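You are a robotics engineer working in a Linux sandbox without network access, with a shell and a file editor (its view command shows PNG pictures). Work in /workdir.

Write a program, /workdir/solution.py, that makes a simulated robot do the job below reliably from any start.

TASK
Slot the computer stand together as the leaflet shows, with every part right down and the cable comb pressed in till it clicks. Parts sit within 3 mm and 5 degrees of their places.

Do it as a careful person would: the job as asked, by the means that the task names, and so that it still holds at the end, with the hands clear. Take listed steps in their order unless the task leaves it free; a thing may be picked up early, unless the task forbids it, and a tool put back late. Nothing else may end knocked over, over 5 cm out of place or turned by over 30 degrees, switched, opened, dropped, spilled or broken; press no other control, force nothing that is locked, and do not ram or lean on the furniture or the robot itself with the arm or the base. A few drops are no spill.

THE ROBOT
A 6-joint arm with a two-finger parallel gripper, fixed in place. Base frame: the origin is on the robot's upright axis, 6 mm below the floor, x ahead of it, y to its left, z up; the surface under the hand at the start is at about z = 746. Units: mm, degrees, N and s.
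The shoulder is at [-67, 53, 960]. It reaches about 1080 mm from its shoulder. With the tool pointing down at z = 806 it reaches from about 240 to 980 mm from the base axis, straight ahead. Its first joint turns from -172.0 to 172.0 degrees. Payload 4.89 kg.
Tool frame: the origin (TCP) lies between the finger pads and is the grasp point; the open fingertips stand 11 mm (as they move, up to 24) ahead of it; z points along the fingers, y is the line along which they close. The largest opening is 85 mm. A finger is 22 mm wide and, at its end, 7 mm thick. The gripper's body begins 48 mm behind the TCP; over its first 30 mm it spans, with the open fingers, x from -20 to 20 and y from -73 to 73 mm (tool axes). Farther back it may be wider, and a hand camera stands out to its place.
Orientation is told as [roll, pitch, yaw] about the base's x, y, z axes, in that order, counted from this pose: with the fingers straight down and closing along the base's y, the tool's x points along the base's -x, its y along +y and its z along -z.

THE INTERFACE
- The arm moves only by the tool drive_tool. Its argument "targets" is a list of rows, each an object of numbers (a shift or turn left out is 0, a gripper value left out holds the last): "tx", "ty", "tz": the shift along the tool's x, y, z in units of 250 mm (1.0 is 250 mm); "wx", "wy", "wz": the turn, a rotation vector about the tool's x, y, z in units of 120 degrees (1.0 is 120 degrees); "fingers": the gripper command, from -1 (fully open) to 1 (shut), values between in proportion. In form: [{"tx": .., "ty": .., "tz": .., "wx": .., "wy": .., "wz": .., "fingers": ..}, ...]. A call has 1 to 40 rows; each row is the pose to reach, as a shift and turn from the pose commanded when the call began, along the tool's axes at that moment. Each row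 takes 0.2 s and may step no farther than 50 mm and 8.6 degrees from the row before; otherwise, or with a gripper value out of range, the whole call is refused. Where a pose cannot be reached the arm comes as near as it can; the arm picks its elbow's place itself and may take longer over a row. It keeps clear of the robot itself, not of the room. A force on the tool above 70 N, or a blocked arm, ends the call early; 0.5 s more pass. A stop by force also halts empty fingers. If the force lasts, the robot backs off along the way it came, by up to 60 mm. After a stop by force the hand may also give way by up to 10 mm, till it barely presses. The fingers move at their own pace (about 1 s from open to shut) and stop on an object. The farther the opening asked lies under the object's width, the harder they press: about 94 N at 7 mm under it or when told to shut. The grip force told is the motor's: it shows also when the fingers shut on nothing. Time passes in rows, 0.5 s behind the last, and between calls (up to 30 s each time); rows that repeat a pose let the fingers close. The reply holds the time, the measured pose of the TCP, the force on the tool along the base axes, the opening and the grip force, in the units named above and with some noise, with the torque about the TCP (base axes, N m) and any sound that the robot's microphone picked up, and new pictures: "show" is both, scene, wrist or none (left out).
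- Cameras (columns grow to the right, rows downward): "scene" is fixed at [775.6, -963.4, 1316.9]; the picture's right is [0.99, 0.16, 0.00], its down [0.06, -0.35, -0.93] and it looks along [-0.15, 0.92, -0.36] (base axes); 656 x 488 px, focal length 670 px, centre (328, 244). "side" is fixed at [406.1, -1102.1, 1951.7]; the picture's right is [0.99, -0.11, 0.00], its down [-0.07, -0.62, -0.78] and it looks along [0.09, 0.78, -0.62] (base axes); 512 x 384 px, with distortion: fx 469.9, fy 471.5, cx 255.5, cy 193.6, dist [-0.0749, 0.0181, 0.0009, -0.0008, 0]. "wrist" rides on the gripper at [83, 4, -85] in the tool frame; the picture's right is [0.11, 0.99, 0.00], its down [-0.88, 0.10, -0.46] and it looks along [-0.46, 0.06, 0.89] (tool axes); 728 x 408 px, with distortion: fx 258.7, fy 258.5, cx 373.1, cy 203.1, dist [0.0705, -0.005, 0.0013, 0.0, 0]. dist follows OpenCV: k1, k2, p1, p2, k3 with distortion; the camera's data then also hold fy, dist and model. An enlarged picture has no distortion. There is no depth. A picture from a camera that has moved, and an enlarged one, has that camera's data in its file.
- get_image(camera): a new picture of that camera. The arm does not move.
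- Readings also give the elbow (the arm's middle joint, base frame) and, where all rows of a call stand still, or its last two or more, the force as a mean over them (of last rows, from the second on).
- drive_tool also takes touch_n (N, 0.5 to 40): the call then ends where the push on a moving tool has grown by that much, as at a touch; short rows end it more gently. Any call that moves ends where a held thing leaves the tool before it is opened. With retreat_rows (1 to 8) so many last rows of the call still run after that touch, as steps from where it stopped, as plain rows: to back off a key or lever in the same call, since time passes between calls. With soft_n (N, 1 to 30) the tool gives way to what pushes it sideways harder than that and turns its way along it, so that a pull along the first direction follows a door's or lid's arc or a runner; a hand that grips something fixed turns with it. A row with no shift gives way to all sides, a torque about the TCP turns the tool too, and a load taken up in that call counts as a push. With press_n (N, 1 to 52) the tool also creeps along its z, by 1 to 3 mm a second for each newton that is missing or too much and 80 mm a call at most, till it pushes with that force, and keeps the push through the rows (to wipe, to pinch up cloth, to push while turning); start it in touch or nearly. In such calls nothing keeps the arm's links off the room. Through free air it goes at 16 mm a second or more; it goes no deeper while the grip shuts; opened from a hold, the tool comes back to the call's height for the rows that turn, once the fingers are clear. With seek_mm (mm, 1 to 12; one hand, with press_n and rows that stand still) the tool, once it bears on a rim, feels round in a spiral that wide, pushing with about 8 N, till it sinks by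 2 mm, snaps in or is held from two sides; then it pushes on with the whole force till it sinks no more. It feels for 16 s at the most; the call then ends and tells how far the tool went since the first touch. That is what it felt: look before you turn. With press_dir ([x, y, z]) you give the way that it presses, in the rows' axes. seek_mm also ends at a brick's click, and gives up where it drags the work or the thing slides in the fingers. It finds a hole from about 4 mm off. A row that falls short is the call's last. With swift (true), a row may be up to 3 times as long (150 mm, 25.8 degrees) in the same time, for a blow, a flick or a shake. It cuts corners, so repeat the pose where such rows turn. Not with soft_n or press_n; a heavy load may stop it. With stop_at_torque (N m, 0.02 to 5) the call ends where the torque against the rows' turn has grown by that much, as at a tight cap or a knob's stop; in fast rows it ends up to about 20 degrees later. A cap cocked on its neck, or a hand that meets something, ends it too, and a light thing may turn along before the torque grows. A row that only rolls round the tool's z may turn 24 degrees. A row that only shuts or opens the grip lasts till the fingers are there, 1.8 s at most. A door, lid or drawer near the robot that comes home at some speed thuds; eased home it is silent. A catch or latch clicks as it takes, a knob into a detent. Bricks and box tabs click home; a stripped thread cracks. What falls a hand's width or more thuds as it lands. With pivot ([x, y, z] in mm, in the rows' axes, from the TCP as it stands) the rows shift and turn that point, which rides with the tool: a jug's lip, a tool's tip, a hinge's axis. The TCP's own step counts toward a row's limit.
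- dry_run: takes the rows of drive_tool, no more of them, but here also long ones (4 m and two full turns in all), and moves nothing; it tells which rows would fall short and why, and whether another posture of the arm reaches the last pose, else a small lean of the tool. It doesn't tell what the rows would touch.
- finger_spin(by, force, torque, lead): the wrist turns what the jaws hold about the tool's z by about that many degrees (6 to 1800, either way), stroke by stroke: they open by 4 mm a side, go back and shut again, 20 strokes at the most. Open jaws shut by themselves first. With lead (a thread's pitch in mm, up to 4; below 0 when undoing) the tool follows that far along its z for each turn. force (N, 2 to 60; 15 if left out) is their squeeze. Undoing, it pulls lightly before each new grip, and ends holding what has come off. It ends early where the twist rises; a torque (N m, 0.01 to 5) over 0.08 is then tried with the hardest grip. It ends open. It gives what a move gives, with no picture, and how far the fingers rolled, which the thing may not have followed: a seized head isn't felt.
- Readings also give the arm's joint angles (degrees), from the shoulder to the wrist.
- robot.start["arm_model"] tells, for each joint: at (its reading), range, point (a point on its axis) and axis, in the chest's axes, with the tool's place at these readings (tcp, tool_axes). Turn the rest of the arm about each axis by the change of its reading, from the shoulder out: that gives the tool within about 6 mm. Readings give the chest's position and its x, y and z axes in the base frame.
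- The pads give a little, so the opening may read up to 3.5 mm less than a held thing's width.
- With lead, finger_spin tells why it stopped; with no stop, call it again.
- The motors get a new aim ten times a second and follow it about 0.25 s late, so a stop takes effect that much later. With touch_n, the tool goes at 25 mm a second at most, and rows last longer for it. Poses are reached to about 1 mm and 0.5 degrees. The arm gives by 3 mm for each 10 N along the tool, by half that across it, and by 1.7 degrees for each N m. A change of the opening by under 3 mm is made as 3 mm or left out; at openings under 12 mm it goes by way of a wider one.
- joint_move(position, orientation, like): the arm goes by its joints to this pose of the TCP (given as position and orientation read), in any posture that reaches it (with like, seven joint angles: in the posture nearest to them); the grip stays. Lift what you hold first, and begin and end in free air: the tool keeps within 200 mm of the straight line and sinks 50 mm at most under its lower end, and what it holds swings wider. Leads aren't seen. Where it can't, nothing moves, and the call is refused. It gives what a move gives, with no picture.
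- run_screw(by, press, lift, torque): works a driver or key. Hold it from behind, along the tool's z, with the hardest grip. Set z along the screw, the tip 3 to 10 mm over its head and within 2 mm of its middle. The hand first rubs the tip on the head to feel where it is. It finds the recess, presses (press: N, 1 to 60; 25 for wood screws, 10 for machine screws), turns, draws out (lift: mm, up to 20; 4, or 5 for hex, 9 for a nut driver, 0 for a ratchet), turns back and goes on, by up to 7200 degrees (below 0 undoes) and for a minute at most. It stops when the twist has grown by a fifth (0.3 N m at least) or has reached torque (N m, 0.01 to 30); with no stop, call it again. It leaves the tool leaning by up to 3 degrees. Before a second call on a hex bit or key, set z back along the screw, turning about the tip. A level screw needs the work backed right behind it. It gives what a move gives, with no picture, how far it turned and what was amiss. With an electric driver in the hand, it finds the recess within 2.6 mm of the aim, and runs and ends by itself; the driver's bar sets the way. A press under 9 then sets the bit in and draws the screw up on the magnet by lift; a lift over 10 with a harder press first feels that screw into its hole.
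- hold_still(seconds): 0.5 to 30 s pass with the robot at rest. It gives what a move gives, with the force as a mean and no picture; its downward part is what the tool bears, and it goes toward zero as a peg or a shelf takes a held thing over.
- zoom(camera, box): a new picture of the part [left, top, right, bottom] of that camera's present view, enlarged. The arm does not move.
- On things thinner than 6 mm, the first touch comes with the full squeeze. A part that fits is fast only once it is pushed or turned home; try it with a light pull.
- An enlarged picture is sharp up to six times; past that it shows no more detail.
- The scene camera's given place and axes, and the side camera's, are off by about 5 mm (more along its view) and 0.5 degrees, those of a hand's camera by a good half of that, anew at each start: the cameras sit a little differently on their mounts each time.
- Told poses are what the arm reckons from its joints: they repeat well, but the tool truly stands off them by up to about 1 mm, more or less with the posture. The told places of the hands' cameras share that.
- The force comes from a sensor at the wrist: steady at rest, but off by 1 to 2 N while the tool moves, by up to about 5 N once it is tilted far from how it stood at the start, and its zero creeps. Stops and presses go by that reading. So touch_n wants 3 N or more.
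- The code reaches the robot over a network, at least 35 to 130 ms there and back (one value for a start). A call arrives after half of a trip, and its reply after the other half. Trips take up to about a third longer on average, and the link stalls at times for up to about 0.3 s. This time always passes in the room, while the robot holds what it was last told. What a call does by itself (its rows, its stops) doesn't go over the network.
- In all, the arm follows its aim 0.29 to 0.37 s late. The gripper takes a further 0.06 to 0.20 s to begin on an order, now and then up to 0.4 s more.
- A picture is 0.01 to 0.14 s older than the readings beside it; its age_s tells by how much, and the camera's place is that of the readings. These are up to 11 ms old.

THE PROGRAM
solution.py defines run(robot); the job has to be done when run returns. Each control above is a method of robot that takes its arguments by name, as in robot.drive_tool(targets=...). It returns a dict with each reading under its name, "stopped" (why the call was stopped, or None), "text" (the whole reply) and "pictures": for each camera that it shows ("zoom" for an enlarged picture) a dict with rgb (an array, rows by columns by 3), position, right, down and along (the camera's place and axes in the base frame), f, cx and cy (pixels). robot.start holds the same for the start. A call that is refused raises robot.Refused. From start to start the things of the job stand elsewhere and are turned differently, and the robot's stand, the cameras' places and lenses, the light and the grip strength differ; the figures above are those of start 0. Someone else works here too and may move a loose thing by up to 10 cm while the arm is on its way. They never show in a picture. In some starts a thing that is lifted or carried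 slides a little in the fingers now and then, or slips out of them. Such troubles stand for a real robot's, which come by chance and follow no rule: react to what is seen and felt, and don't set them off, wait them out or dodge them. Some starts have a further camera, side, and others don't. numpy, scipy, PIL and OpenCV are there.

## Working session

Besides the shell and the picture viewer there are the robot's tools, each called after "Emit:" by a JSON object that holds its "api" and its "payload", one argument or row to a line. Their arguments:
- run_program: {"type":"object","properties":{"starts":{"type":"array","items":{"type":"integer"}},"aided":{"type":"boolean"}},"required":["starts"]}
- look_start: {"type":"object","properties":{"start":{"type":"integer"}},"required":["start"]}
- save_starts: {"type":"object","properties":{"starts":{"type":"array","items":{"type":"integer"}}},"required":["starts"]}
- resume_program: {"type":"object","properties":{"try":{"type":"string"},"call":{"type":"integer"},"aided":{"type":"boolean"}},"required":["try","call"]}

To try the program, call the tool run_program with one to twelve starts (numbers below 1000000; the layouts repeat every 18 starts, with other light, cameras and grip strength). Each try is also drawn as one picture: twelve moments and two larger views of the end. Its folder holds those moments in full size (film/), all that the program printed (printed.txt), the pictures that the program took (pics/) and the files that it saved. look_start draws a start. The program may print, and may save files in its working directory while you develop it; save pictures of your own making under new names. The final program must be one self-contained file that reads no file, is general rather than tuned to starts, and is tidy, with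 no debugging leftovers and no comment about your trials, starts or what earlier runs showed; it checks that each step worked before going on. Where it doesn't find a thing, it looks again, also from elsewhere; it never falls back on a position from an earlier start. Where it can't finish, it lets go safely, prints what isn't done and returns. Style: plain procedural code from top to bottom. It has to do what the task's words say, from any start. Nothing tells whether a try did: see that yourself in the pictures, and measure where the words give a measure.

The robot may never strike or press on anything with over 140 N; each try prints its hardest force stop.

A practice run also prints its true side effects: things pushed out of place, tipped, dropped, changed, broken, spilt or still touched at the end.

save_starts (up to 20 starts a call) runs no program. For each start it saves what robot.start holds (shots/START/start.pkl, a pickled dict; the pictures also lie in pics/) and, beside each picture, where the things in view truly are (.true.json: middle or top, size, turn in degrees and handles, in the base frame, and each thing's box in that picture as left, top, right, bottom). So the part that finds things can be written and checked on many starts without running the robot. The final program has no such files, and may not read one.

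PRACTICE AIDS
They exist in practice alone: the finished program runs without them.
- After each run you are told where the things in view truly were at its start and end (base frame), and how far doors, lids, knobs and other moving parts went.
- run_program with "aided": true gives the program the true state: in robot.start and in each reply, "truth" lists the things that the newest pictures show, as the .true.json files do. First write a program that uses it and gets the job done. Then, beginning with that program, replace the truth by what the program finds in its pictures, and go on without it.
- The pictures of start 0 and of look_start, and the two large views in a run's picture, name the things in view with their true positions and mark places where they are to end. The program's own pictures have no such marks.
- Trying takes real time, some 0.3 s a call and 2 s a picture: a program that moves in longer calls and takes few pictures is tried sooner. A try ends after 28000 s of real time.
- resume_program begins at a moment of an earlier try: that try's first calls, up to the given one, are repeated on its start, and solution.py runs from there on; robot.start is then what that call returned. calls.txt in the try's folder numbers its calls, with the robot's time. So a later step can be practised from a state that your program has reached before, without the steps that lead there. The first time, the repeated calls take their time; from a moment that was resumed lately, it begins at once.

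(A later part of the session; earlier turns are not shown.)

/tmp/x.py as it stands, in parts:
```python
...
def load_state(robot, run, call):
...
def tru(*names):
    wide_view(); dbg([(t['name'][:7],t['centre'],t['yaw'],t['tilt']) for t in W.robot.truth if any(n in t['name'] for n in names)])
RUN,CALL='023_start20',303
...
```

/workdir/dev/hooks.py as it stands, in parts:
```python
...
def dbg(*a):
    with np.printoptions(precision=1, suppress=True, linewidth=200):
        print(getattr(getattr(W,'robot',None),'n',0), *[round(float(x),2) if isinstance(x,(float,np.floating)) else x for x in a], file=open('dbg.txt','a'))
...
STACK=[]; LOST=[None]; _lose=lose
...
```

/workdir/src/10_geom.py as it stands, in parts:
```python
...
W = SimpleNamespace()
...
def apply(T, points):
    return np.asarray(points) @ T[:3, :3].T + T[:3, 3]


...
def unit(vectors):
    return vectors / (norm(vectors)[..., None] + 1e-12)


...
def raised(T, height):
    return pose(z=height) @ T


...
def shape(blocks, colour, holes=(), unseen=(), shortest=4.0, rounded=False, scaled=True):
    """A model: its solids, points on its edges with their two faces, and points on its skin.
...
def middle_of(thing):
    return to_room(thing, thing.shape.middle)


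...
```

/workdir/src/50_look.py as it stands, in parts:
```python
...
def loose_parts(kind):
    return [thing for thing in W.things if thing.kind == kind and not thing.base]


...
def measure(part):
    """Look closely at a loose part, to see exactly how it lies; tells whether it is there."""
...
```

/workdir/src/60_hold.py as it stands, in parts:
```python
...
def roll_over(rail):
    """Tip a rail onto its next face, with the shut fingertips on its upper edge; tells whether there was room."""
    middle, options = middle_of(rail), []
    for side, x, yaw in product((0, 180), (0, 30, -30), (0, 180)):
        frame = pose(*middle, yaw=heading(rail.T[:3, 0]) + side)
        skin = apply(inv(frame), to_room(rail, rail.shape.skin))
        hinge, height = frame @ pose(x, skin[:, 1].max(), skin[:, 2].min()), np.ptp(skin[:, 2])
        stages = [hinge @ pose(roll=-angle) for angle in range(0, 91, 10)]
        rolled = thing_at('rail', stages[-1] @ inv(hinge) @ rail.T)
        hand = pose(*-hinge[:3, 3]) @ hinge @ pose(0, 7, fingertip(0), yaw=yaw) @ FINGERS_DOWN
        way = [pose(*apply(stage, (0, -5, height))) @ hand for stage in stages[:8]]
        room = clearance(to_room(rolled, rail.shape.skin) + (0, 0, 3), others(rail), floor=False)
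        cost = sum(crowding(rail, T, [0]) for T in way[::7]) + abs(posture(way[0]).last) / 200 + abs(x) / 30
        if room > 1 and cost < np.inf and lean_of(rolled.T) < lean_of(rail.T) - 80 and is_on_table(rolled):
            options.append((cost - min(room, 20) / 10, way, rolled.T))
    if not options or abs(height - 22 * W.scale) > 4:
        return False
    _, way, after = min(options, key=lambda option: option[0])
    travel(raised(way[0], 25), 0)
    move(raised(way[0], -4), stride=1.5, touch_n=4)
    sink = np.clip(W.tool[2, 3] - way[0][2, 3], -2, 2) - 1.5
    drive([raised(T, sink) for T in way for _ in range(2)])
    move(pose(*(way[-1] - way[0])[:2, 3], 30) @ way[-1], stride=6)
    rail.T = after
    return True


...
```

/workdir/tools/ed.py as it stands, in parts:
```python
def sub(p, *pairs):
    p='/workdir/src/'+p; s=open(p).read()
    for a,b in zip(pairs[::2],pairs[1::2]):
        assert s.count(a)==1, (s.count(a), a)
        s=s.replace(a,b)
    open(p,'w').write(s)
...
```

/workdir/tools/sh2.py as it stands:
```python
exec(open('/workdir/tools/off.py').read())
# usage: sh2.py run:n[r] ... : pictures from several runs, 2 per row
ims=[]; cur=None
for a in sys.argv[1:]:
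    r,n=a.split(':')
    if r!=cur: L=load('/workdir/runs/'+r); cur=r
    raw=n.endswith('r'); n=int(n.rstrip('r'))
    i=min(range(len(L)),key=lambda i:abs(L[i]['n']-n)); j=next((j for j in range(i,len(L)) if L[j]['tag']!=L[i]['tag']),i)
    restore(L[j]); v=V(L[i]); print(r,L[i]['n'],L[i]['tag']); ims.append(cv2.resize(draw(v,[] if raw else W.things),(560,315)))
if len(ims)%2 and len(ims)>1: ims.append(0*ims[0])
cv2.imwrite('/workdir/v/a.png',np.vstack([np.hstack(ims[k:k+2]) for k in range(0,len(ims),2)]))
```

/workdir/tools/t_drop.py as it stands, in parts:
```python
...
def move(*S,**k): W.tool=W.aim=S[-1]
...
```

```bash
cd /workdir && cat src/70_main.py; cat dev/hooks.py dev/drop.py dev/res.py dev/exp.py; cat tools/b.sh tools/r.sh tools/final.sh tools/rep.sh; diff src_ctx3/60_hold.py src/60_hold.py | head -0; grep -n "def rolling_places" -A32 src_ctx3/60_hold.py
```

```text
# ---------------------------------------------------------------- putting together

# How far each part goes in from where it first meets its seat.
ENTRY = {'comb': 6.0, 'cheek': 11.0, 'rail': 24.0, 'stop': 10.0, 'pad': 10.0}


def rail_seat(y):
    return 0, y, NOTCH_FLOOR + 16 + SLOPE * y


# The leaflet's steps: the part, its kind, what it goes on, and its place on that, to the left or right.
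STEPS = [
    ('cable comb', 'comb', 'foot', (0, SOCKET_Y, -SOCKET_DEPTH)),
    ('first cheek', 'cheek', 'foot', (CHEEK_X, 0, 0)),
    ('second cheek', 'cheek', 'foot', (CHEEK_X, 0, 0)),
    ('middle rail', 'rail', 'foot', rail_seat(0)),
    ('front rail', 'rail', 'foot', rail_seat(-NOTCH_X)),
    ('rear rail', 'rail', 'foot', rail_seat(NOTCH_X)),
    ('first stop', 'stop', 'front rail', (PEG_X, 0, 0)),
    ('second stop', 'stop', 'front rail', (PEG_X, 0, 0)),
    ('first pad', 'pad', 'rear rail', (PEG_X, 0, 0)),
    ('second pad', 'pad', 'rear rail', (PEG_X, 0, 0)),
]


def free_seats(kind, base, place):
    """The poses on the base that are still open to a part. A cheek has its low end to the front."""
    x, y, z = np.multiply(place, W.scale)
    seats = [pose(side, y, z, yaw=turn) for side in {x, -x} for turn in ((90,) if kind == 'cheek' else (0, 180))]
    taken = [thing.seat for thing in W.things if thing.base is base]
    return [seat for seat in seats if all(norm((seat - other)[:3, 3]) > 1 for other in taken)]


def clicked():
    return bool(W.sounds) and W.sounds[-1] != 'pop'


def refit(thing, views, freedom):
    """Fit a part that is in place again, if it shows well enough."""
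    old = thing.T
    if fit(thing, views, freedom, 3) < 0.55:
        thing.T = old


def measure_seat(part, base, seat):
    """From just above it, find the pose that the held part has to go to."""
    bearers = [thing for thing in W.things if thing.kind == 'cheek'] if part.kind == 'rail' else [base]
    for last in (False, True):
        travel(raised(base.T @ seat @ inv(W.grip), ENTRY[part.kind] + 25))
        eye, blockers = (W.tool @ W.mount)[:3, 3], W.things + [hand_at(W.tool, W.opening)]
        points = [to_room(thing, thing.shape.points[edges_in_sight(thing, eye, [b for b in blockers if b is not thing])])
                  for thing in bearers]
        views = [wide_view()] + zoomed_views(np.concatenate(points), 2.2, 3 if is_large(part) else 2)
        if fit_foot(views) or last:
            break
        find_foot_again()
    measure_grip(part, base.T @ seat)
    if part.kind != 'rail':
        if base is not W.foot:
            refit(base, views, (2, 1, 0.3, 0, 0, 0.3))
        return base.T @ seat
    # A rail goes where the notches of the two cheeks are, a hair away from their higher walls.
    for cheek in bearers:
        refit(cheek, views, (0.1, 0.05, 0, 1, 0, 0.05))
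    goal = base.T @ seat
    notches = [apply(inv(goal) @ cheek.T, (seat[1, 3] - 0.2, 0, seat[2, 3] - 16)) for cheek in bearers]
    return goal @ pose(*np.mean(notches, axis=0)[:2], yaw=wrap(2 * heading(notches[0] - notches[1])) / 2)


def push(T, limit, home):
    """Push down harder and harder, till home(height over T) holds or the force is at its limit; then ease off.

    The aim gives way to any side force, so that the push stays straight.
    """
    start = W.aim
    for _ in range(16):
        force, height = W.force - W.tare, W.tool[2, 3] - T[2, 3]
        if force[2] > limit - 4 or force[2] > 15 and home(height) or height < -4:
            break
        if move(pose(*0.1 * force[:2], -min(5, (limit - force[2]) / 2.8)) @ W.aim, stride=2.6):
            break
    move(raised(start, W.tool[2, 3] - 1 - start[2, 3]), stride=4)
    return home(height)


def press_home(part, T):
    """Push the held part right down, with the tool going to this pose."""
    if 180 - lean_of(T) > 30:
        return push(T, 15, lambda height: True)
    if part.kind == 'comb':
        return push(T, 60, lambda height: clicked())
    for x, y in ((0, 0), (1, 0.7), (-1, -0.7), (-1.5, 0.7), (1.5, -0.7)):
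        beside = pose(*part.T[:2, :2] @ (x, y)) @ T
        move(raised(beside, W.aim[2, 3] - T[2, 3]))
        if push(T, 42, lambda height: height < 0.8) or W.tool[2, 3] - T[2, 3] < 2.6:
            return True
    return False


def feel_down(T, entry):
    """Lower the held part gently to this pose of the tool; gives the height at which it is stopped."""
    travel(raised(T, entry + 4))
    move(raised(T, -1), stride=2.5, touch_n=8)
    return W.tool[2, 3] - T[2, 3]


def insert(part, base, seat):
    """Bring the held part to its seat, feel for the opening and push the part in."""
    goal, entry, tries = measure_seat(part, base, seat), ENTRY[part.kind] * W.scale, []
    for x, y in ((0, 0), (0, 1.2), (0, -1.2), (1.5, 0), (-1.5, 0), (0, 3), (0, -3), (3.5, 0), (-3.5, 0)):
        T = goal @ pose(x, y) @ inv(W.grip)
        tries.append((feel_down(T, entry), T))
        if tries[-1][0] < entry - 3.5:
            break
        move(raised(W.aim, 6))
    else:
        height, T = min(tries, key=lambda entry: entry[0])
        if height > entry - 0.8:
            move(raised(W.aim, 20))
            raise Setback('it did not go into its seat')
        feel_down(T, entry)
    press_home(part, T)
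    part.base, part.seat = base, seat
    let_go()


def align(views, thing):
    """Shift the views from one place so that they show this thing just where it is known to be."""
    seen = thing_at(thing.kind, thing.T)
    if fit(seen, views, level_freedom(seen, 1, 0, 0.3), 3, blockers=others(thing)) > 0.45:
        for view in views:
            view.told = thing.T @ inv(seen.T) @ view.told


def offset_of(part):
    """How far a part that has been put in is off its seat: along and about its own axes."""
    sides = look_at(part, 50)
    if not fit_foot(sum(sides, [])):
        find_foot_again()
        sides = look_at(part, 50)
    for views in sides:
        align(views, part.base)
    goal = part.base.T @ part.seat
    guesses = [thing_at(part.kind, T) for T in (goal, part.T, raised(goal, 4), raised(goal, 9))]
    freedom = (3, 3, 6, 3 * (part.kind == 'cheek'), 3 * is_large(part), 3)
    matches = [fit(guess, sum(sides, []), freedom, 4, blockers=others(part)) for guess in guesses]
    part.T = guesses[np.argmax(matches - 0.01 * np.arange(len(guesses)))].T
    if max(matches) < 0.55:
        lose(part)
        raise Setback('it did not stay in its seat')
    return step_between(goal, part.T)


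def too_high(part, off):
    return off[2] + abs(np.radians(off[4])) * (CHEEK_X if part.kind == 'rail' else 60) > 1.7


def askew(part, off):
    return norm(off[:2]) > (1.3 if is_large(part) else 2) or abs(off[3]) > 1.1


def press_on(part, off):
    """Press a part down with the shut fingertips: a rail near each cheek, at its higher end first."""
    goal, top = part.base.T @ part.seat, part.shape.skin[:, 2].max() * W.scale
    for x in np.copysign(80, off[4]) * np.array([-1, 1]) if part.kind == 'rail' else [0]:
        poses = [goal @ pose(x * W.scale, 0, top + fingertip(0), yaw=yaw) @ FINGERS_DOWN for yaw in (0, 180)]
        T = min(poses, key=lambda T: crowding(part, T, [0], part.base) + abs(posture(T).last) / 100)
        if crowding(part, T, [0]) < np.inf:
            travel(raised(T, 30), 0)
            move(T, stride=3, touch_n=5)
            push(T, 64 if part.kind == 'comb' else 42, lambda height: part.kind == 'comb' and clicked())
            move(raised(W.aim, 40), stride=15)


def straighten(part, off):
    """Take hold of a part again, draw it to its place while bearing down on the foot, and push it home."""
    goal = part.base.T @ part.seat
    part.T = goal @ from_step(off * [1, 1, 1, 0, part.kind == 'rail', 0])
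    grasp = plan(part, [goal], 25, part.base)
    if not grasp:
        raise Setback('there is no way to take hold of it')
    T, W.room = goal @ grasp.G, grasp.opening
    travel(raised(part.T @ grasp.G, 45), grasp.opening)
    close_on(part, grasp)
    move(raised(W.aim, -5), stride=2.6)
    for _ in range(3):
        if norm((W.force - W.tare)[:2]) < 12:
            move(pose(*(T - W.tool)[:2, 3]) @ W.aim, stride=1)
    press_home(part, T)
    let_go()


def install(name, kind, base, place, part=None):
    """Do one step, or go on with a part that is in already, until the part is seen to sit right."""
    seats, trouble, corrections = free_seats(kind, base, place), 'it does not sit right', 0
    for _ in range(12):
        try:
            if part is None or all(thing is not part for thing in W.things) or not (W.held or part.base):
                part = fetch(kind, plain=name == 'middle rail')
                grasp = plan(part, [base.T @ seat for seat in seats], 56 if kind == 'cheek' else 31, base)
                if not grasp:
                    turn_up(part)
                    continue
                pick(part, grasp)
            if W.held:
                insert(part, base, seats[grasp.index])
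            off = offset_of(part)
            if is_near(part) and (corrections >= 2 or not (too_high(part, off) or askew(part, off))):
                return part
            corrections += 1
            if kind == 'cheek' or kind != 'comb' and (corrections % 2 == 0 or not too_high(part, off)):
                straighten(part, off)
            else:
                press_on(part, off)
        except Setback as setback:
            trouble = str(setback)
            put_aside() if W.held else let_go()
    raise GiveUp(trouble)


def is_near(part):
    off = step_between(part.base.T @ part.seat, part.T)
    return norm(off[:3]) < 2.7 and norm(off[3:]) < 4 and (part.kind != 'comb' or clicked())


def withdraw():
    """Put down what is held, and take the hand up and away."""
    if W.held:
        put_aside()
    place = W.aim[:2, 3] * min(1, 650 / norm(W.aim[:2, 3]))
    travel(pose(*place, W.table + 320, yaw=yaw_of(W.aim)) @ FINGERS_DOWN)


def run(robot):
    begin(robot)
    placed, name = {}, 'foot'
    try:
        find_foot()
        calibrate()
        take_stock()
        placed['foot'] = W.foot
        for name, kind, base, place in STEPS:
            placed[name] = install(name, kind, placed[base], place)
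        for name, kind, base, place in STEPS[3:6]:
            placed[name] = install(name, kind, placed[base], place, placed.pop(name))
        print('The stand is together.')
    except (Setback, GiveUp, robot.Refused) as trouble:
        print(f'Stopped at the {name}: {trouble}.')
        print('Not done:', ', '.join(step[0] for step in STEPS if step[0] not in placed))
    try:
        withdraw()
    except (Setback, robot.Refused) as trouble:
        print(f'The hand could not withdraw: {trouble}.')


# ======== development hooks (not part of the final program)
import pickle, time, traceback
LOG = []
NAMES = {'stand foot':'foot','side cheek':'cheek','slotted rail':'rail','plain rail':'rail','front stop':'stop','rest pad':'pad','cable comb':'comb','cheek rack':'rack','computer stand leaflet':'leaflet'}
def dbg(*a):
    with np.printoptions(precision=1, suppress=True, linewidth=200):
        print(getattr(getattr(W,'robot',None),'n',0), *[round(float(x),2) if isinstance(x,(float,np.floating)) else x for x in a], file=open('dbg.txt','a'))
def snapshot():
    ix=lambda t: next((i for i,u in enumerate(W.things) if u is t),None)
    return dict(scale=W.scale, table=W.table, err=dict(W.camera_error), things=[(t.kind,t.T.copy(),dict(seat=t.seat,base=ix(t.base),holes=t.holes,score=t.score)) for t in W.things], grip=W.grip, held=ix(W.held), aim=W.aim, spots=list(W.spots), sounds=list(W.sounds), zone=W.zone, lost=LOST[0])
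class Spy:
    def __init__(s, robot):
        s._r = robot; s.start = robot.start; s.Refused = robot.Refused; s.truth = robot.start.get('truth'); s.n = 0; s.npic=0; s.busy=0
        s.file=open('log.pkl','wb'); pickle.dump(robot.start,s.file)
    def __getattr__(s, name):
        def call(**kw):
            t=time.time(); r = getattr(s._r, name)(**kw); s.n += 1; s.busy+=time.time()-t
            if r.get('truth') is not None: s.truth = r['truth']
            for k, c in r.get('pictures', {}).items():
                s.npic+=1
                pickle.dump(dict(pic=dict(c, rgb=cv2.imencode('.png', c['rgb'])[1]), camera=kw.get('camera'), tool=W.tool, opening=W.opening, truth=r.get('truth'), tag='/'.join(STACK), n=s.n, state=snapshot()), s.file); s.file.flush()
            if 'position' in r:
                s.clock=r['clock']
                known=('clock','position','orientation','wrist_','mean force','gripper_width','grip_force','joint','elbow','chest')
                extra=[l[:170] for l in r['text'].split('\n') if not l.startswith(known)]
                opts={k:v for k,v in kw.items() if k!='targets'}
                print(s.n, r['clock'], STACK[-1:], len(kw.get('targets',[])), opts, r['position'], r['orientation'], 'F', r['wrist_force'], r['wrist_torque'], 'w', r['gripper_width'], r['grip_force'], 'j7', r['joint angles'][6], extra, file=open('moves.txt','a'))
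            return r
        return call
def true_things(truth):
    out=[]
    for t in truth or []:
        if t['name'] in NAMES:
            k=NAMES[t['name']]; th=thing_at(k,None); th.name=t['name']; th.tilt=t['tilt']
            th.T=pose(*t['centre'],yaw=t['yaw']+(90 if k in('cheek','leaflet') else 0))@pose(*(-th.shape.middle*scale_of(th)))
            out.append(th)
    return out
def say(t):
    if isinstance(t,np.ndarray) and t.shape==(4,4): return f'<{t[0,3]:.0f},{t[1,3]:.0f},{t[2,3]:.1f}>'
    if isinstance(t,np.ndarray): return np.array2string(t,precision=1,suppress_small=True)
    if hasattr(t,'G'): return f'grasp at {say(t.G)} w{t.width:.0f} o{t.opening:.0f} tw{t.twist} #{t.index}'
    if hasattr(t,'kind'):
        m=middle_of(t); s=f'{t.kind}({m[0]:.0f},{m[1]:.0f},{m[2]:.0f} l{lean_of(t.T):.0f} s{t.score:.2f} m{t.match:.2f}'+(f' h{t.holes:.2f} e{t.ends:.2f}' if t.shape.radius>50 else '')
        c=[middle_of(u)-m for u in true_things(getattr(W.robot,'truth',None)) if u.kind==t.kind]
        return s+(' true%+.0f%+.0f%+.0f'%tuple(min(c,key=norm)) if c else '')+')'
    if isinstance(t,(list,tuple)): return '' if t and hasattr(t[0],'rgb') else '['+' '.join(say(u) for u in t[:4])+']'
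    if isinstance(t,(float,np.floating)): return f'{t:.1f}'
    return '' if callable(t) else str(t)
STACK=[]; LOST=[None]; _lose=lose
def lose(part):
    _lose(part); LOST[0]=(part.kind,W.lost_at)
def spy_on(name, args=1, after=None):
    f=globals().get(name)
    if f is None: return
    def g(*a,**k):
        STACK.append(name); t=time.process_time()
        try: r=f(*a,**k)
        except (Setback,GiveUp) as e:
            if not hasattr(e,'told'): e.told=1; dbg('  '*len(STACK)+'!!', name, type(e).__name__, e)
            raise
        finally: STACK.pop()
        t=time.process_time()-t
        if args is not None: dbg('  '*len(STACK)+name, *[say(x) for x in a[:args]], *(['->',say(r)] if r is not None else []), *([after(*a)] if after else []), *([f'{t:.0f}s'] if t>3 else []))
        return r
    globals()[name]=g
def hook_all():
    spy_on('find_foot',0,lambda:say(W.things)+f' s{W.scale:.3f}'); spy_on('calibrate',0,lambda:say(W.foot)+f' s{W.scale:.3f} '+say(step_between(np.eye(4),W.camera_error['wrist'])))
    spy_on('take_stock',0,lambda:' '.join(say(t) for t in W.things))
    spy_on('measure_grip',1,lambda p:say(inv(W.grip)[:3,3])); spy_on('fit_foot',0,lambda v:say(W.foot))
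    spy_on('push',2,lambda T,*a:f'height {W.tool[2,3]-T[2,3]:.1f}')
    for n in 'measure plan still_there offset_of refit likeliest turn_up nudge roll_over straighten press_on install lose set_down'.split(): spy_on(n)
    for n in 'find_foot_again withdraw'.split(): spy_on(n,0)
    spy_on('feel_down',0)
    for n in 'pick insert measure_seat close_on let_go fetch recover survey second_views'.split(): spy_on(n,None)
_run = run
def run(robot):
    t0=time.time(); spy=Spy(robot); hook_all()
    try: _run(spy)
    except Exception: dbg(traceback.format_exc()); raise
    finally:
        dbg('real', time.time()-t0, 'robot', spy.busy, 'cpu', time.process_time(), 'pics', spy.npic, 'clock', spy.__dict__.get('clock'))


# ======== development: let parts fall on the way, to practise the recovery
import os
_rng=np.random.default_rng(int(os.getcwd().split('start')[-1])); _drive=drive; _travel=travel; _pick=pick; DROP=SimpleNamespace(armed=False,on=False,n={})
CHANCE=dict(comb=0.2,cheek=0.6,rail=0.7,stop=0.5,pad=0.5)
def pick(part,way):
    _pick(part,way); k=sum(t.base is not None for t in W.things)
    DROP.armed=_rng.uniform()<CHANCE[part.kind] and k not in DROP.n; DROP.n[k]=1
def drive(way,opening=None,**o):
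    if DROP.armed and W.held and len(way)>8 and not o:
        DROP.armed=False
        far=[k for k,T in enumerate(way) if norm(T[:2,3]-way[0][:2,3])>20 and norm(T[:2,3]-way[-1][:2,3])>20] or [3]
        k=_rng.choice(far); part=W.held; _drive(way[:k]); W.held=None; _drive([way[k]],W.opening+14); part.T=W.tool@W.grip; lose(part)
        W.held=None; dbg('!! INJECTED',part.kind); raise Setback('dropped')
    return _drive(way,opening,**o)


# ======== development: go on from a logged moment
def load_state(robot, run, call):
    now=robot.start; f=open(f'/workdir/runs/{run}/log.pkl','rb'); robot.start=pickle.load(f); begin(robot); S=[]; first=None
    def put(e):
        s=e['state']; W.scale,W.table,W.camera_error,W.grip=s['scale'],s['table'],dict(s['err']),s['grip']; W.things=[thing_at(k,T) for k,T,f in s['things']]
        W.foot=W.things[0]; W.aim,W.spots,W.sounds,W.zone=s['aim'],np.array(s['spots']),s['sounds'],s['zone']; W.held=None if s['held'] is None else W.things[s['held']]
        for t,(k,T,f) in zip(W.things,s['things']): vars(t).update(f); t.base=None if f['base'] is None else W.things[f['base']]
    while True:
        e=pickle.load(f)
        if e['tag'].startswith('take_stock'):
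            W.tool,W.opening=e['tool'],e['opening']; S.append(make_view(dict(e['pic'],rgb=cv2.imdecode(e['pic']['rgb'],1)),'wrist'))
        elif S and not first:
            first=1; put(e); W.survey=S
            for view in S: view.rgb[silhouette(view, [thing for thing in W.things if thing.kind in HOLDS])] = 255, 0, 255
        if e['n']>=call: break
    put(e); take_readings(now); W.tare=W.force
def tru(*names):
    wide_view(); dbg([(t['name'][:7],t['centre'],t['yaw'],t['tilt']) for t in W.robot.truth if any(n in t['name'] for n in names)])
def _run(robot):
    load_state(robot, RUN, CALL)
    rail=min(loose_parts('rail'),key=lambda t:t.T[2,2]); away=unit(middle_of(rail)-W.foot.T[:3,3])
    for k in range(4):
        measure(rail); d=away*(1 if k in (0,1) else -1)
        y=rail.T[:3,1:3].T@d; real=rail.T
        global lean_of
        L0=lean_of; m0=middle_of(rail)
        lean_of=lambda T: -1000*np.sign(np.round((apply(T,rail.shape.middle*W.scale)-m0)@d/8))
        roll_over(rail); lean_of=L0; tru('plain')
cd /workdir && cat src/*.py dev/hooks.py $1 > solution.py && python3 -m py_compile solution.py && (python3 -m pyflakes solution.py 2>/dev/null; true)
# r.sh RUN CALL expfile : build a resume experiment
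cd /workdir && (cat dev/res.py; echo "RUN,CALL='$1',$2"; cat ${3:-dev/exp.py}) > /tmp/x.py && sh tools/b.sh /tmp/x.py
cd /workdir && cat src/*.py > solution.py && python3 -m py_compile solution.py && wc -l solution.py
# short report of a run number
for d in /workdir/runs/$1_start${2:-*}; do echo "== ${d##*/}"; python3 - $d <<'P'
import sys,re
out=''
for l in open(sys.argv[1]+'/dbg.txt'):
    w=l.split()
    if len(w)<2: continue
    n,k=w[0],w[1]
    if k=='calibrate': out+=re.search(r'm0\.\d+',l).group()+' '+re.search(r' s[01]\.\d{3}',l).group()+' |'
    elif k=='measure' and 'False' in l: out+=f' notthere@{n}:{w[2].split("(")[0]}'
    elif k=='feel_down': out+=f' f{w[3]}'
    elif k=='push': out+=(' p' if 'True' in l else ' P!')+l.split('height ')[1].split()[0]
    elif k=='offset_of':
        v=[float(x) for x in l.split('[')[-1].split(']')[0].split()]
        if max(map(abs,v))>1.15: out+=f' off@{n}'+str(v).replace(' ','')
    elif k=='measure_grip': pass
    elif k=='install': out+=f' {w[2][0]}{w[3][0]}@{n}|'
    elif k in('straighten','press_on','turn_up','find_foot_again'): out+=f' {k.upper()}@{n}'
    elif k=='!!': out+=f' !!{n} '+' '.join(w[2:])+';'
    elif k=='real': out+=' '+' '.join(x.split('.')[0] for x in w[1:])
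    elif 'Error' in l or 'File ' in l: out+='\n'+l.strip()
out=re.sub(r"( !!\d+ ([^;]*);)( !!\d+ \2;)+",r"\1(rep)",out).replace(" Setback","");out=re.sub(r" f-?[01]\.\d p-?[01]\.\d","",out);print(out[:1300])
P
done
165:def rolling_places(rail):
166-    """Poses from which a rail tips onto its next face, with one end over an edge to leave room for a finger."""
167-    places = []
168-    for plate, side, across, roll in product(filter(is_plate, W.things), range(4), range(-90, 91, 30),
169-                                             (27, -27, 117, -117)):
170-        if abs(roll) < lean_of(rail.T) - 20:
171-            edge, rest = plate.shape.skin[:, side % 2].max() * W.scale, pose(roll=roll)
172-            sole = apply(rest, rail.shape.skin * W.scale)[:, 2].min()
173-            T = plate.T @ pose(yaw=90 * side) @ pose(edge - 28, across * W.scale, 1 - sole) @ rest
174-            if clearance(apply(T, rail.shape.skin * W.scale), others(rail, plate), floor=False) > 8:
175-                places.append(T)
176-    return places
177-
178-
179-def set_down(goal):
180-    """Lower the held part till it touches, and let it go."""
181-    travel(raised(goal @ inv(W.grip), 30))
182-    measure_grip(W.held)
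183-    T = goal @ inv(W.grip)
184-    travel(raised(T, 12))
185-    move(raised(T, -14), stride=1.5, touch_n=4)
186-    part, W.held = W.held, None
187-    set_fingers(W.opening + 6)
188-    move(W.aim @ pose(z=-25), stride=5)
189-    let_go()
190-    lose(part)
191-
192-
193-def put_aside():
194-    """Set the held part down where there is room, or else on whatever is under it."""
195-    for place in sorted(resting_places(W.held), key=lambda T: round(T[2, :3] @ W.grip[2, :3], 1)):
196-        if crowding(W.held, place @ inv(W.grip), W.opening, W.room) < np.inf:
197-            return set_down(place)
```

```bash
cd /workdir && cat runs/025*/dbg.txt | cut -c1-250; grep roll_over runs/025*/moves.txt | cut -c1-200 | head -12; cat tools/mv.sh; ls runs/025*/ runs/025*/film
```

```text
6 measure rail(561,283,760 l90 s0.00 m0.78 h0.00 e0.76 true-0+0-0) -> True
10 roll_over rail(552,263,761 l-1000 s0.00 m0.78 h0.00 e0.76 true+9+19-1) -> True
11 [('plain r', [561.0, 282.0, 760.0], -26.0, 89)]
17 measure rail(552,263,761 l180 s0.00 m0.78 h0.00 e0.76 true+9+19-1) -> False
21 roll_over rail(542,244,759 l-1000 s0.00 m0.78 h0.00 e0.76 true+19+38+1) -> True
22 [('plain r', [561.0, 282.0, 760.0], -26.0, 89)]
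28 measure rail(542,244,759 l90 s0.00 m0.78 h0.00 e0.76 true+19+38+1) -> False
32 roll_over rail(552,263,761 l-1000 s0.00 m0.78 h0.00 e0.76 true+16+31-2) -> True
33 [('plain r', [568.0, 294.0, 759.0], -33.0, 90)]
39 measure rail(552,263,761 l180 s0.00 m0.78 h0.00 e0.76 true+16+31-2) -> False
43 roll_over rail(561,281,759 l-1000 s0.00 m0.78 h0.00 e0.76 true+13+21+0) -> True
44 [('plain r', [574.0, 302.0, 759.0], -42.0, 90)]
44 real 59.23 robot 52.91 cpu 6.93 pics 20 clock 596.0
7 518.7 ['roll_over'] 12 {} [528.5, 283.7, 819.8] [0.0, 0.0, -25.7] F [-0.4, 0.6, 0.9] [-0.12, -0.02, -0.01] w 0.0 29.1 j7 42.8 []
8 523.5 ['roll_over'] 20 {'touch_n': 4} [528.0, 283.7, 791.7] [0.0, 0.0, -25.7] F [-1.2, 0.0, 4.3] [-0.1, 0.01, -0.03] w 0.0 28.5 j7 42.8 []
9 527.4 ['roll_over'] 16 {} [518.4, 263.0, 781.4] [0.0, 0.0, -25.7] F [-0.2, 0.8, 0.8] [-0.13, 0.02, -0.01] w 0.0 28.9 j7 40.9 []
10 529.6 ['roll_over'] 7 {} [507.6, 241.1, 814.9] [0.0, 0.0, -25.7] F [0.1, 0.8, 0.5] [-0.12, 0.05, -0.04] w 0.0 28.8 j7 38.7 []
18 540.8 ['roll_over'] 13 {} [546.7, 252.4, 820.5] [0.1, 0.0, -26.2] F [-0.2, 0.6, 0.9] [-0.13, 0.03, 0.0] w 0.0 28.6 j7 39.5 []
19 545.6 ['roll_over'] 20 {'touch_n': 4} [547.1, 252.8, 791.3] [0.1, 0.0, -26.2] F [0.2, 0.6, 0.8] [-0.11, 0.06, -0.01] w 0.0 29.0 j7 39.5 []
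20 549.5 ['roll_over'] 16 {} [535.9, 230.5, 782.0] [0.1, 0.0, -26.2] F [-0.2, 0.6, 1.0] [-0.09, 0.01, -0.01] w 0.0 29.1 j7 37.4 []
21 551.7 ['roll_over'] 7 {} [524.6, 208.8, 815.6] [0.1, 0.0, -26.2] F [0.3, 0.4, 0.1] [-0.07, 0.08, -0.05] w 0.0 29.2 j7 35.2 []
29 562.5 ['roll_over'] 13 {} [521.3, 269.6, 816.9] [0.1, -0.1, -26.2] F [0.1, 0.3, 1.1] [-0.03, 0.04, 0.01] w 0.0 26.7 j7 42.0 []
30 567.2 ['roll_over'] 20 {'touch_n': 4} [521.9, 269.5, 787.8] [0.1, -0.1, -26.2] F [-0.1, 0.5, 0.8] [-0.07, -0.01, -0.03] w 0.0 26.8 j7 42.0 []
31 571.2 ['roll_over'] 16 {} [530.9, 287.5, 785.5] [0.2, -0.3, -26.4] F [-2.4, -3.1, 13.0] [-0.06, -0.01, -0.07] w 0.0 26.6 j7 43.7 []
32 573.4 ['roll_over'] 7 {} [540.0, 307.3, 813.8] [0.1, -0.1, -26.2] F [-0.1, 0.2, 0.4] [-0.04, 0.01, -0.05] w 0.0 27.5 j7 45.3 []
awk -v a=$2 -v b=$3 '$1>=a && $1<=b' /workdir/runs/$1/moves.txt | sed -E "s/ \{\}//; s/(F \[[^]]*\]) \[[^]]*\]/\1/; s/the force on the tool changed.*/touch/; s/, /,/g; s/\['|'\]//g; s/^([0-9]+) [0-9.]+/\1/" | cut -c1-${4:-230}
runs/025_start20/:
calls.txt
dbg.txt
film
film.png
log.pkl
moves.txt
pics
printed.txt
solution.py

runs/025_start20/film:
00_507s.png
01_507s.png
02_536s.png
03_536s.png
04_536s.png
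05_536s.png
06_567s.png
07_567s.png
08_567s.png
09_567s.png
10_596s.png
11_596s.png
```

```bash
cd /workdir && cat > /tmp/e.py <<'E'
exec(open('tools/ed.py').read())
sub('src/60_hold.py','''    move(raised(way[0], -4), stride=1.5, touch_n=4)
    sink = np.clip(W.tool[2, 3] - way[0][2, 3], -2, 2) - 1.5
''','''    move(raised(way[0], -7), stride=1.5, touch_n=4)
    sink = W.tool[2, 3] - way[0][2, 3] - 3.5
''')
sub('src/60_hold.py','(0, -5, height)','(0, -7, height)')
E
cat tools/ed.py; python3 /tmp/e.py; cat > dev/exp.py <<'E'
def _run(robot):
    load_state(robot, RUN, CALL)
    rail=min(loose_parts('rail'),key=lambda t:t.T[2,2]); away=unit(middle_of(rail)-W.foot.T[:3,3])
    for k in range(4):
        if not measure(rail): break
        d=away*(1 if k in (0,1) else -1)
        global lean_of
        L0=lean_of; m0=middle_of(rail)
        lean_of=lambda T: -1000*np.sign(np.round((apply(T,rail.shape.middle*W.scale)-m0)@d/8))
        roll_over(rail); lean_of=L0; tru('plain')
E
sh tools/r.sh 023_start20 303
```

```text
def sub(p, *pairs):
    p='/workdir/src/'+p; s=open(p).read()
    for a,b in zip(pairs[::2],pairs[1::2]):
        assert s.count(a)==1, (s.count(a), a)
        s=s.replace(a,b)
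    open(p,'w').write(s)
def func(p, name, text):
    import re
    p='/workdir/src/'+p; s=open(p).read()
    m=re.search(r'^def '+name+r'\(.*?(?=\n\n\n|\Z)', s, re.S|re.M); assert m, name
    open(p,'w').write(s[:m.start()]+text.strip('\n')+s[m.end():] if text else s[:m.start()]+s[m.end()+3:])Traceback (most recent call last):
  File "/tmp/e.py", line 2, in <module>
    sub('src/60_hold.py','''    move(raised(way[0], -4), stride=1.5, touch_n=4)
    ~~~^^^^^^^^^^^^^^^^^^^^^^^^^^^^^^^^^^^^^^^^^^^^^^^^^^^^^^^^^^^^^^^^^^^^^^^^
        sink = np.clip(W.tool[2, 3] - way[0][2, 3], -2, 2) - 1.5
        ^^^^^^^^^^^^^^^^^^^^^^^^^^^^^^^^^^^^^^^^^^^^^^^^^^^^^^^^
    ''','''    move(raised(way[0], -7), stride=1.5, touch_n=4)
    ^^^^^^^^^^^^^^^^^^^^^^^^^^^^^^^^^^^^^^^^^^^^^^^^^^^^^^^^^^
        sink = W.tool[2, 3] - way[0][2, 3] - 3.5
        ^^^^^^^^^^^^^^^^^^^^^^^^^^^^^^^^^^^^^^^^
    ''')
    ^^^^
  File "<string>", line 2, in sub
FileNotFoundError: [Errno 2] No such file or directory: '/workdir/src/src/60_hold.py'
```

Emit:
{"api": "resume_program", "payload": {
  "try": "023_start20",
  "call": 303,
  "aided": true
}}

```text
start 20: the program ran to its end; ended at 536 s after 17 calls; force stops 0; side effects: none; picture: runs/026_start20/film.png
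truly, at the start (base frame, mm): stand foot middle [592.0, 427.0, 753.0], turned 138.0 degrees; side cheek middle [277.0, 668.0, 805.0], turned -43.0 degrees; side cheek middle [311.0, 636.0, 805.0], turned -43.0 degrees; slotted rail middle [790.0, 156.0, 764.0], turned -134.0 degrees; plain rail middle [686.0, 247.0, 764.0], turned 46.0 degrees; slotted rail middle [725.0, 206.0, 764.0], turned -143.0 degrees; front stop middle [418.0, 330.0, 764.0], turned 106.0 degrees; front stop middle [387.0, 566.0, 770.0], turned 137.0 degrees; rest pad middle [141.0, 647.0, 756.0], turned -146.0 degrees; rest pad middle [346.0, 604.0, 761.0], turned 137.0 degrees; cable comb middle [403.0, 419.0, 755.0], turned 98.0 degrees; cheek rack middle [335.0, 613.0, 753.0], turned -43.0 degrees
truly, at the end (base frame, mm): stand foot middle [591.0, 426.0, 753.0], turned 138.0 degrees; side cheek middle [525.0, 486.0, 806.0], turned 138.0 degrees; side cheek middle [658.0, 366.0, 806.0], turned 138.0 degrees; slotted rail middle [790.0, 156.0, 764.0], turned -134.0 degrees; plain rail middle [561.0, 282.0, 760.0], turned -26.0 degrees; slotted rail middle [725.0, 206.0, 764.0], turned -143.0 degrees; front stop middle [418.0, 330.0, 764.0], turned 106.0 degrees; front stop middle [387.0, 566.0, 770.0], turned 137.0 degrees; rest pad middle [141.0, 647.0, 756.0], turned -146.0 degrees; rest pad middle [346.0, 604.0, 761.0], turned 137.0 degrees; cable comb middle [613.0, 450.0, 764.0], turned -42.0 degrees; rail board middle [732.0, 213.0, 749.0], turned -41.0 degrees; computer stand leaflet middle [735.0, 636.0, 878.0], turned -40.0 degrees
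```

```bash
cd /workdir && sed -i "s#src/60_hold#60_hold#" /tmp/e.py && python3 /tmp/e.py && sh tools/r.sh 023_start20 303 && grep -n "sink" solution.py
```

```text
1389:    sink = W.tool[2, 3] - way[0][2, 3] - 3.5
1390:    drive([raised(T, sink) for T in way for _ in range(2)])
```

Emit:
{"api": "resume_program", "payload": {
  "try": "023_start20",
  "call": 303,
  "aided": true
}}

```text
start 20: the program ran to its end; ended at 537 s after 18 calls; force stops 0; side effects: none; picture: runs/027_start20/film.png
truly, at the start (base frame, mm): stand foot middle [592.0, 427.0, 753.0], turned 138.0 degrees; side cheek middle [277.0, 668.0, 805.0], turned -43.0 degrees; side cheek middle [311.0, 636.0, 805.0], turned -43.0 degrees; slotted rail middle [790.0, 156.0, 764.0], turned -134.0 degrees; plain rail middle [686.0, 247.0, 764.0], turned 46.0 degrees; slotted rail middle [725.0, 206.0, 764.0], turned -143.0 degrees; front stop middle [418.0, 330.0, 764.0], turned 106.0 degrees; front stop middle [387.0, 566.0, 770.0], turned 137.0 degrees; rest pad middle [141.0, 647.0, 756.0], turned -146.0 degrees; rest pad middle [346.0, 604.0, 761.0], turned 137.0 degrees; cable comb middle [403.0, 419.0, 755.0], turned 98.0 degrees; cheek rack middle [335.0, 613.0, 753.0], turned -43.0 degrees
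truly, at the end (base frame, mm): stand foot middle [591.0, 426.0, 753.0], turned 138.0 degrees; side cheek middle [525.0, 486.0, 806.0], turned 138.0 degrees; side cheek middle [658.0, 366.0, 806.0], turned 138.0 degrees; slotted rail middle [790.0, 156.0, 764.0], turned -134.0 degrees; plain rail middle [564.0, 287.0, 760.0], turned -29.0 degrees; slotted rail middle [725.0, 206.0, 764.0], turned -143.0 degrees; front stop middle [418.0, 330.0, 764.0], turned 106.0 degrees; front stop middle [387.0, 566.0, 770.0], turned 137.0 degrees; rest pad middle [141.0, 647.0, 756.0], turned -146.0 degrees; rest pad middle [346.0, 604.0, 761.0], turned 137.0 degrees; cable comb middle [613.0, 450.0, 764.0], turned -42.0 degrees; rail board middle [732.0, 213.0, 749.0], turned -41.0 degrees; computer stand leaflet middle [735.0, 636.0, 878.0], turned -40.0 degrees
```

```bash
cd /workdir && cat runs/027*/dbg.txt | cut -c1-250; grep roll_over runs/027*/moves.txt | cut -c1-150 | head -16
```

```text
6 measure rail(561,283,760 l90 s0.00 m0.77 h0.00 e0.78 true-0+0-0) -> True
11 roll_over rail(551,263,761 l-1000 s0.00 m0.77 h0.00 e0.78 true+13+24-1) -> True
12 [('plain r', [564.0, 287.0, 760.0], -29.0, 90)]
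18 measure rail(551,263,761 l180 s0.00 m0.77 h0.00 e0.78 true+13+24-1) -> False
18 real 21.76 robot 18.95 cpu 3.25 pics 9 clock 537.0
7 518.6 ['roll_over'] 12 {} [529.0, 285.5, 819.7] [0.0, 0.0, -25.7] F [-0.3, 0.7, 1.0] [-0.11, -0.03, -0.01] w 0.0 29.1 j7 42.9 []
8 523.3 ['roll_over'] 20 {'touch_n': 4} [529.3, 285.7, 791.7] [0.0, 0.0, -25.7] F [-1.2, 0.0, 4.3] [-0.08, 0.01, -0.03] w 0.0 28.5 j7 42.9 []
9 524.5 ['roll_over'] 2 {'touch_n': 4} [529.3, 285.7, 791.8] [0.0, 0.0, -25.7] F [0.0, 0.4, 1.3] [-0.05, 0.04, -0.01] w 0.0 29.3 j7 42.9 ["stopped in 
10 528.5 ['roll_over'] 16 {} [519.1, 263.4, 780.8] [0.0, 0.0, -25.7] F [-0.2, 0.9, 0.9] [-0.13, 0.01, -0.01] w 0.0 29.3 j7 40.9 []
11 530.9 ['roll_over'] 8 {} [507.8, 240.9, 816.8] [0.0, 0.0, -25.7] F [0.1, 0.8, 0.6] [-0.12, 0.07, -0.04] w 0.0 29.0 j7 38.7 []
```

```bash
cd /workdir && python3 tools/sh2.py 027_start20:2r 027_start20:5r 027_start20:14r 027_start20:17r; cat runs/027*/calls.txt | cut -c1-80
```

```text
1 3.6 s drive_tool
2 3.7 s get_image
3 6.9 s drive_tool
4 7.0 s get_image
5 10.2 s drive_tool
6 10.3 s get_image
7 18.3 s drive_tool
8 18.4 s zoom
9 18.5 s zoom
10 22.7 s drive_tool
11 22.8 s zoom
12 22.9 s zoom
13 27.8 s drive_tool
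14 29.5 s drive_tool
15 29.6 s zoom
16 29.8 s zoom
17 34.1 s drive_tool
18 34.2 s zoom
19 34.3 s zoom
20 37.5 s drive_tool
21 37.6 s zoom
22 37.7 s zoom
23 40.6 s drive_tool
24 40.6 s zoom
25 40.8 s zoom
26 45.2 s drive_tool
27 45.3 s get_image
28 48.3 s drive_tool
29 48.4 s get_image
30 51.4 s drive_tool
31 51.5 s get_image
32 54.5 s drive_tool
33 54.6 s get_image
34 58.0 s drive_tool
35 58.1 s get_image
36 60.9 s drive_tool
37 61.0 s get_image
38 63.8 s drive_tool
39 63.9 s get_image
40 66.7 s drive_tool
41 66.8 s get_image
42 69.6 s drive_tool
43 69.7 s get_image
44 72.5 s drive_tool
45 72.6 s get_image
46 104.9 s drive_tool
47 105.0 s zoom
48 107.5 s drive_tool
49 107.6 s zoom
50 113.1 s drive_tool
51 113.2 s zoom
52 114.6 s drive_tool
53 117.0 s drive_tool
54 117.9 s drive_tool
55 119.5 s drive_tool
56 121.3 s drive_tool
57 126.2 s drive_tool
58 128.0 s drive_tool
59 128.0 s get_image
60 128.2 s zoom
61 128.3 s zoom
62 128.4 s zoom
63 129.9 s drive_tool
64 131.8 s drive_tool
65 132.9 s drive_tool
66 134.1 s drive_tool
67 135.5 s drive_tool
68 136.9 s drive_tool
69 138.0 s drive_tool
70 139.4 s drive_tool
71 142.4 s drive_tool
72 142.5 s zoom
73 142.6 s get_image
74 145.2 s drive_tool
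75 145.3 s zoom
76 145.4 s get_image
77 149.6 s drive_tool
78 149.7 s zoom
79 152.3 s drive_tool
80 152.6 s zoom
81 152.7 s zoom
82 157.9 s drive_tool
83 158.0 s zoom
84 158.1 s zoom
85 159.6 s drive_tool
86 161.9 s drive_tool
87 162.9 s drive_tool
88 164.3 s drive_tool
89 166.0 s drive_tool
90 170.8 s drive_tool
91 171.8 s drive_tool
92 173.5 s drive_tool
93 174.5 s drive_tool
94 175.6 s drive_tool
95 177.0 s drive_tool
96 182.6 s drive_tool
97 182.7 s get_image
98 185.7 s drive_tool
99 185.7 s get_image
100 188.8 s drive_tool
101 188.8 s get_image
102 191.8 s drive_tool
103 191.9 s get_image
104 195.9 s drive_tool
105 196.0 s get_image
106 198.8 s drive_tool
107 198.9 s get_image
108 201.7 s drive_tool
109 201.9 s get_image
110 214.1 s drive_tool
111 214.2 s zoom
112 216.8 s drive_tool
113 216.9 s zoom
114 219.8 s drive_tool
115 219.9 s zoom
116 222.5 s drive_tool
117 222.6 s zoom
118 228.2 s drive_tool
119 228.3 s zoom
120 228.4 s zoom
121 229.8 s drive_tool
122 232.2 s drive_tool
123 233.2 s drive_tool
124 234.6 s drive_tool
125 236.3 s drive_tool
126 239.5 s drive_tool
127 239.6 s get_image
128 239.8 s zoom
129 239.9 s zoom
130 240.0 s zoom
131 240.1 s zoom
132 240.2 s zoom
133 241.7 s drive_tool
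134 243.7 s drive_tool
135 244.7 s drive_tool
136 246.0 s drive_tool
137 248.1 s drive_tool
138 249.1 s drive_tool
139 250.2 s drive_tool
140 251.6 s drive_tool
141 252.8 s drive_tool
142 254.1 s drive_tool
143 255.5 s drive_tool
144 256.7 s drive_tool
145 258.0 s drive_tool
146 261.2 s drive_tool
147 261.3 s zoom
148 261.4 s zoom
149 261.5 s get_image
150 264.1 s drive_tool
151 264.2 s zoom
152 264.3 s zoom
153 264.4 s get_image
154 269.8 s drive_tool
155 274.6 s drive_tool
156 277.9 s drive_tool
157 278.0 s zoom
158 278.1 s zoom
159 280.7 s drive_tool
160 280.8 s zoom
161 280.9 s zoom
162 286.4 s drive_tool
163 288.9 s drive_tool
164 289.1 s zoom
165 289.2 s zoom
166 290.6 s drive_tool
167 293.0 s drive_tool
168 293.9 s drive_tool
169 295.3 s drive_tool
170 297.1 s drive_tool
171 299.1 s drive_tool
172 300.1 s drive_tool
173 301.1 s drive_tool
174 302.2 s drive_tool
175 303.6 s drive_tool
176 307.8 s drive_tool
177 307.9 s get_image
178 310.9 s drive_tool
179 311.0 s get_image
180 314.4 s drive_tool
181 314.5 s get_image
182 317.3 s drive_tool
183 317.4 s get_image
184 326.6 s drive_tool
185 326.7 s zoom
186 326.8 s zoom
187 329.4 s drive_tool
188 329.5 s zoom
189 329.6 s zoom
190 332.5 s drive_tool
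191 332.7 s zoom
192 332.8 s zoom
193 335.4 s drive_tool
194 335.5 s zoom
195 335.6 s zoom
196 339.2 s drive_tool
197 339.3 s zoom
198 339.4 s zoom
199 340.9 s drive_tool
200 343.2 s drive_tool
201 344.2 s drive_tool
202 345.8 s drive_tool
203 347.6 s drive_tool
204 352.4 s drive_tool
205 354.5 s drive_tool
206 354.6 s get_image
207 354.7 s zoom
208 354.9 s zoom
209 355.0 s zoom
210 355.1 s zoom
211 355.2 s zoom
212 356.8 s drive_tool
213 358.9 s drive_tool
214 359.9 s drive_tool
215 361.1 s drive_tool
216 362.3 s drive_tool
217 363.4 s drive_tool
218 364.8 s drive_tool
219 367.4 s drive_tool
220 368.6 s drive_tool
221 369.9 s drive_tool
222 373.3 s drive_tool
223 373.4 s zoom
224 373.6 s zoom
225 373.7 s get_image
226 376.3 s drive_tool
227 376.4 s zoom
228 376.6 s zoom
229 376.7 s get_image
230 381.0 s drive_tool
231 381.1 s zoom
232 381.2 s zoom
233 383.8 s drive_tool
234 383.9 s zoom
235 384.0 s zoom
236 390.4 s drive_tool
237 393.0 s drive_tool
238 393.2 s zoom
239 393.3 s zoom
240 394.7 s drive_tool
241 397.1 s drive_tool
242 398.0 s drive_tool
243 399.6 s drive_tool
244 399.7 s zoom
245 399.9 s zoom
246 401.7 s drive_tool
247 404.8 s drive_tool
248 406.4 s drive_tool
249 407.4 s drive_tool
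250 408.6 s drive_tool
251 409.9 s drive_tool
252 414.3 s drive_tool
253 414.4 s get_image
254 417.4 s drive_tool
255 417.5 s get_image
256 420.5 s drive_tool
257 420.6 s get_image
258 423.6 s drive_tool
259 423.7 s get_image
260 427.7 s drive_tool
261 427.8 s get_image
262 430.6 s drive_tool
263 430.7 s get_image
264 433.5 s drive_tool
265 433.6 s get_image
266 447.6 s drive_tool
267 447.8 s zoom
268 447.9 s zoom
269 450.5 s drive_tool
270 450.8 s zoom
271 450.9 s zoom
272 454.9 s drive_tool
273 455.0 s zoom
274 455.1 s zoom
275 457.8 s drive_tool
276 457.9 s zoom
277 458.0 s zoom
278 477.1 s drive_tool
279 477.3 s zoom
280 477.4 s zoom
281 478.8 s drive_tool
282 481.2 s drive_tool
283 482.2 s drive_tool
284 483.8 s drive_tool
285 483.9 s zoom
286 484.0 s zoom
287 485.8 s drive_tool
288 489.9 s drive_tool
289 490.0 s zoom
290 490.1 s zoom
291 491.7 s drive_tool
292 494.1 s drive_tool
293 495.3 s drive_tool
294 497.1 s drive_tool
295 498.4 s drive_tool
296 499.6 s drive_tool
297 500.9 s drive_tool
298 504.1 s drive_tool
299 504.2 s zoom
300 504.4 s zoom
301 507.0 s drive_tool
302 507.1 s zoom
303 507.2 s zoom
304 510.5 s drive_tool
305 510.6 s zoom
306 510.7 s zoom
307 513.5 s drive_tool
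308 513.6 s zoom
309 513.7 s zoom
310 518.6 s drive_tool
311 523.3 s drive_tool
312 524.5 s drive_tool
313 528.5 s drive_tool
314 530.9 s drive_tool
315 531.0 s get_image
316 534.0 s drive_tool
317 534.1 s zoom
318 534.2 s zoom
319 537.0 s drive_tool
320 537.1 s zoom
321 537.2 s zoomTraceback (most recent call last):
  File "/workdir/tools/sh2.py", line 6, in <module>
    if r!=cur: L=load('/workdir/runs/'+r); cur=r
                 ~~~~^^^^^^^^^^^^^^^^^^^^
  File "<string>", line 14, in load
  File "<string>", line 705, in begin
KeyError: 'wrist'
```

View /workdir/v/a.png

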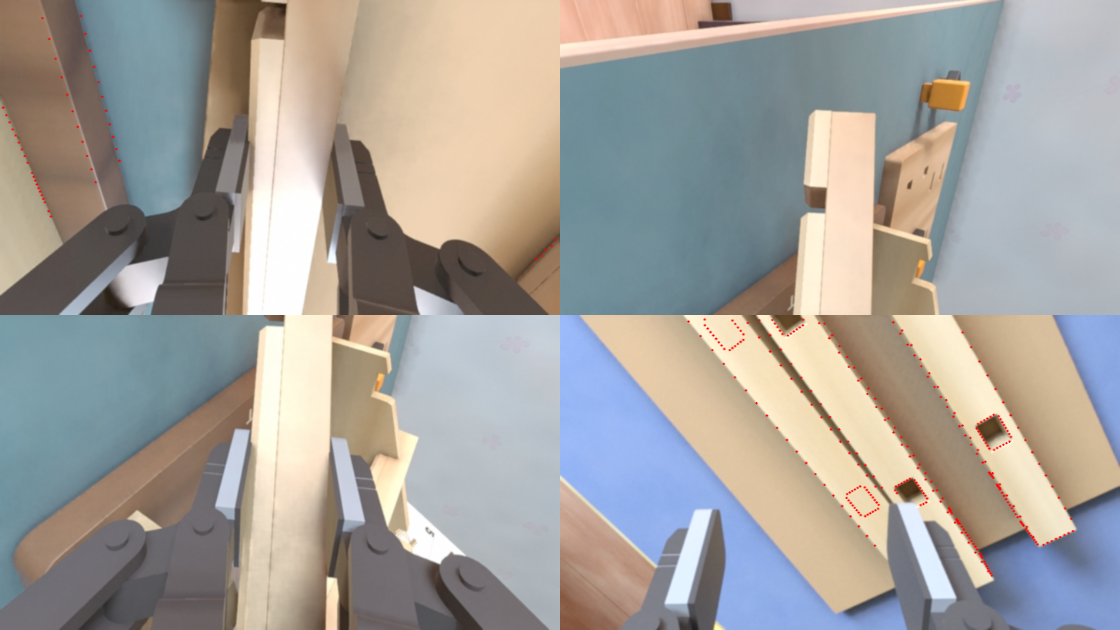

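```bash
cd /workdir && cat > dev/exp.py <<'E'
def _run(robot):
    load_state(robot, RUN, CALL)
    rail=min(loose_parts('rail'),key=lambda t:t.T[2,2]); away=unit(middle_of(rail)-W.foot.T[:3,3])
    global lean_of, drive
    D0=drive
    def slow(way,opening=None,**o):
        if len(way)==16 and not o and STACK[-1:]==['roll_over'] and opening is None:
            for T in way[::2]:
                D0([T,T]); dbg(W.tool[:3,3],W.force); tru('plain')
            return
        return D0(way,opening,**o)
    drive=slow
    for k in range(1):
        if not measure(rail): break
        d=away*(1 if k in (0,1) else -1)
        L0=lean_of; m0=middle_of(rail)
        lean_of=lambda T: -1000*np.sign(np.round((apply(T,rail.shape.middle*W.scale)-m0)@d/8))
        roll_over(rail); lean_of=L0; tru('plain')
E
sh tools/r.sh 023_start20 303
```

```text
(no output)
```

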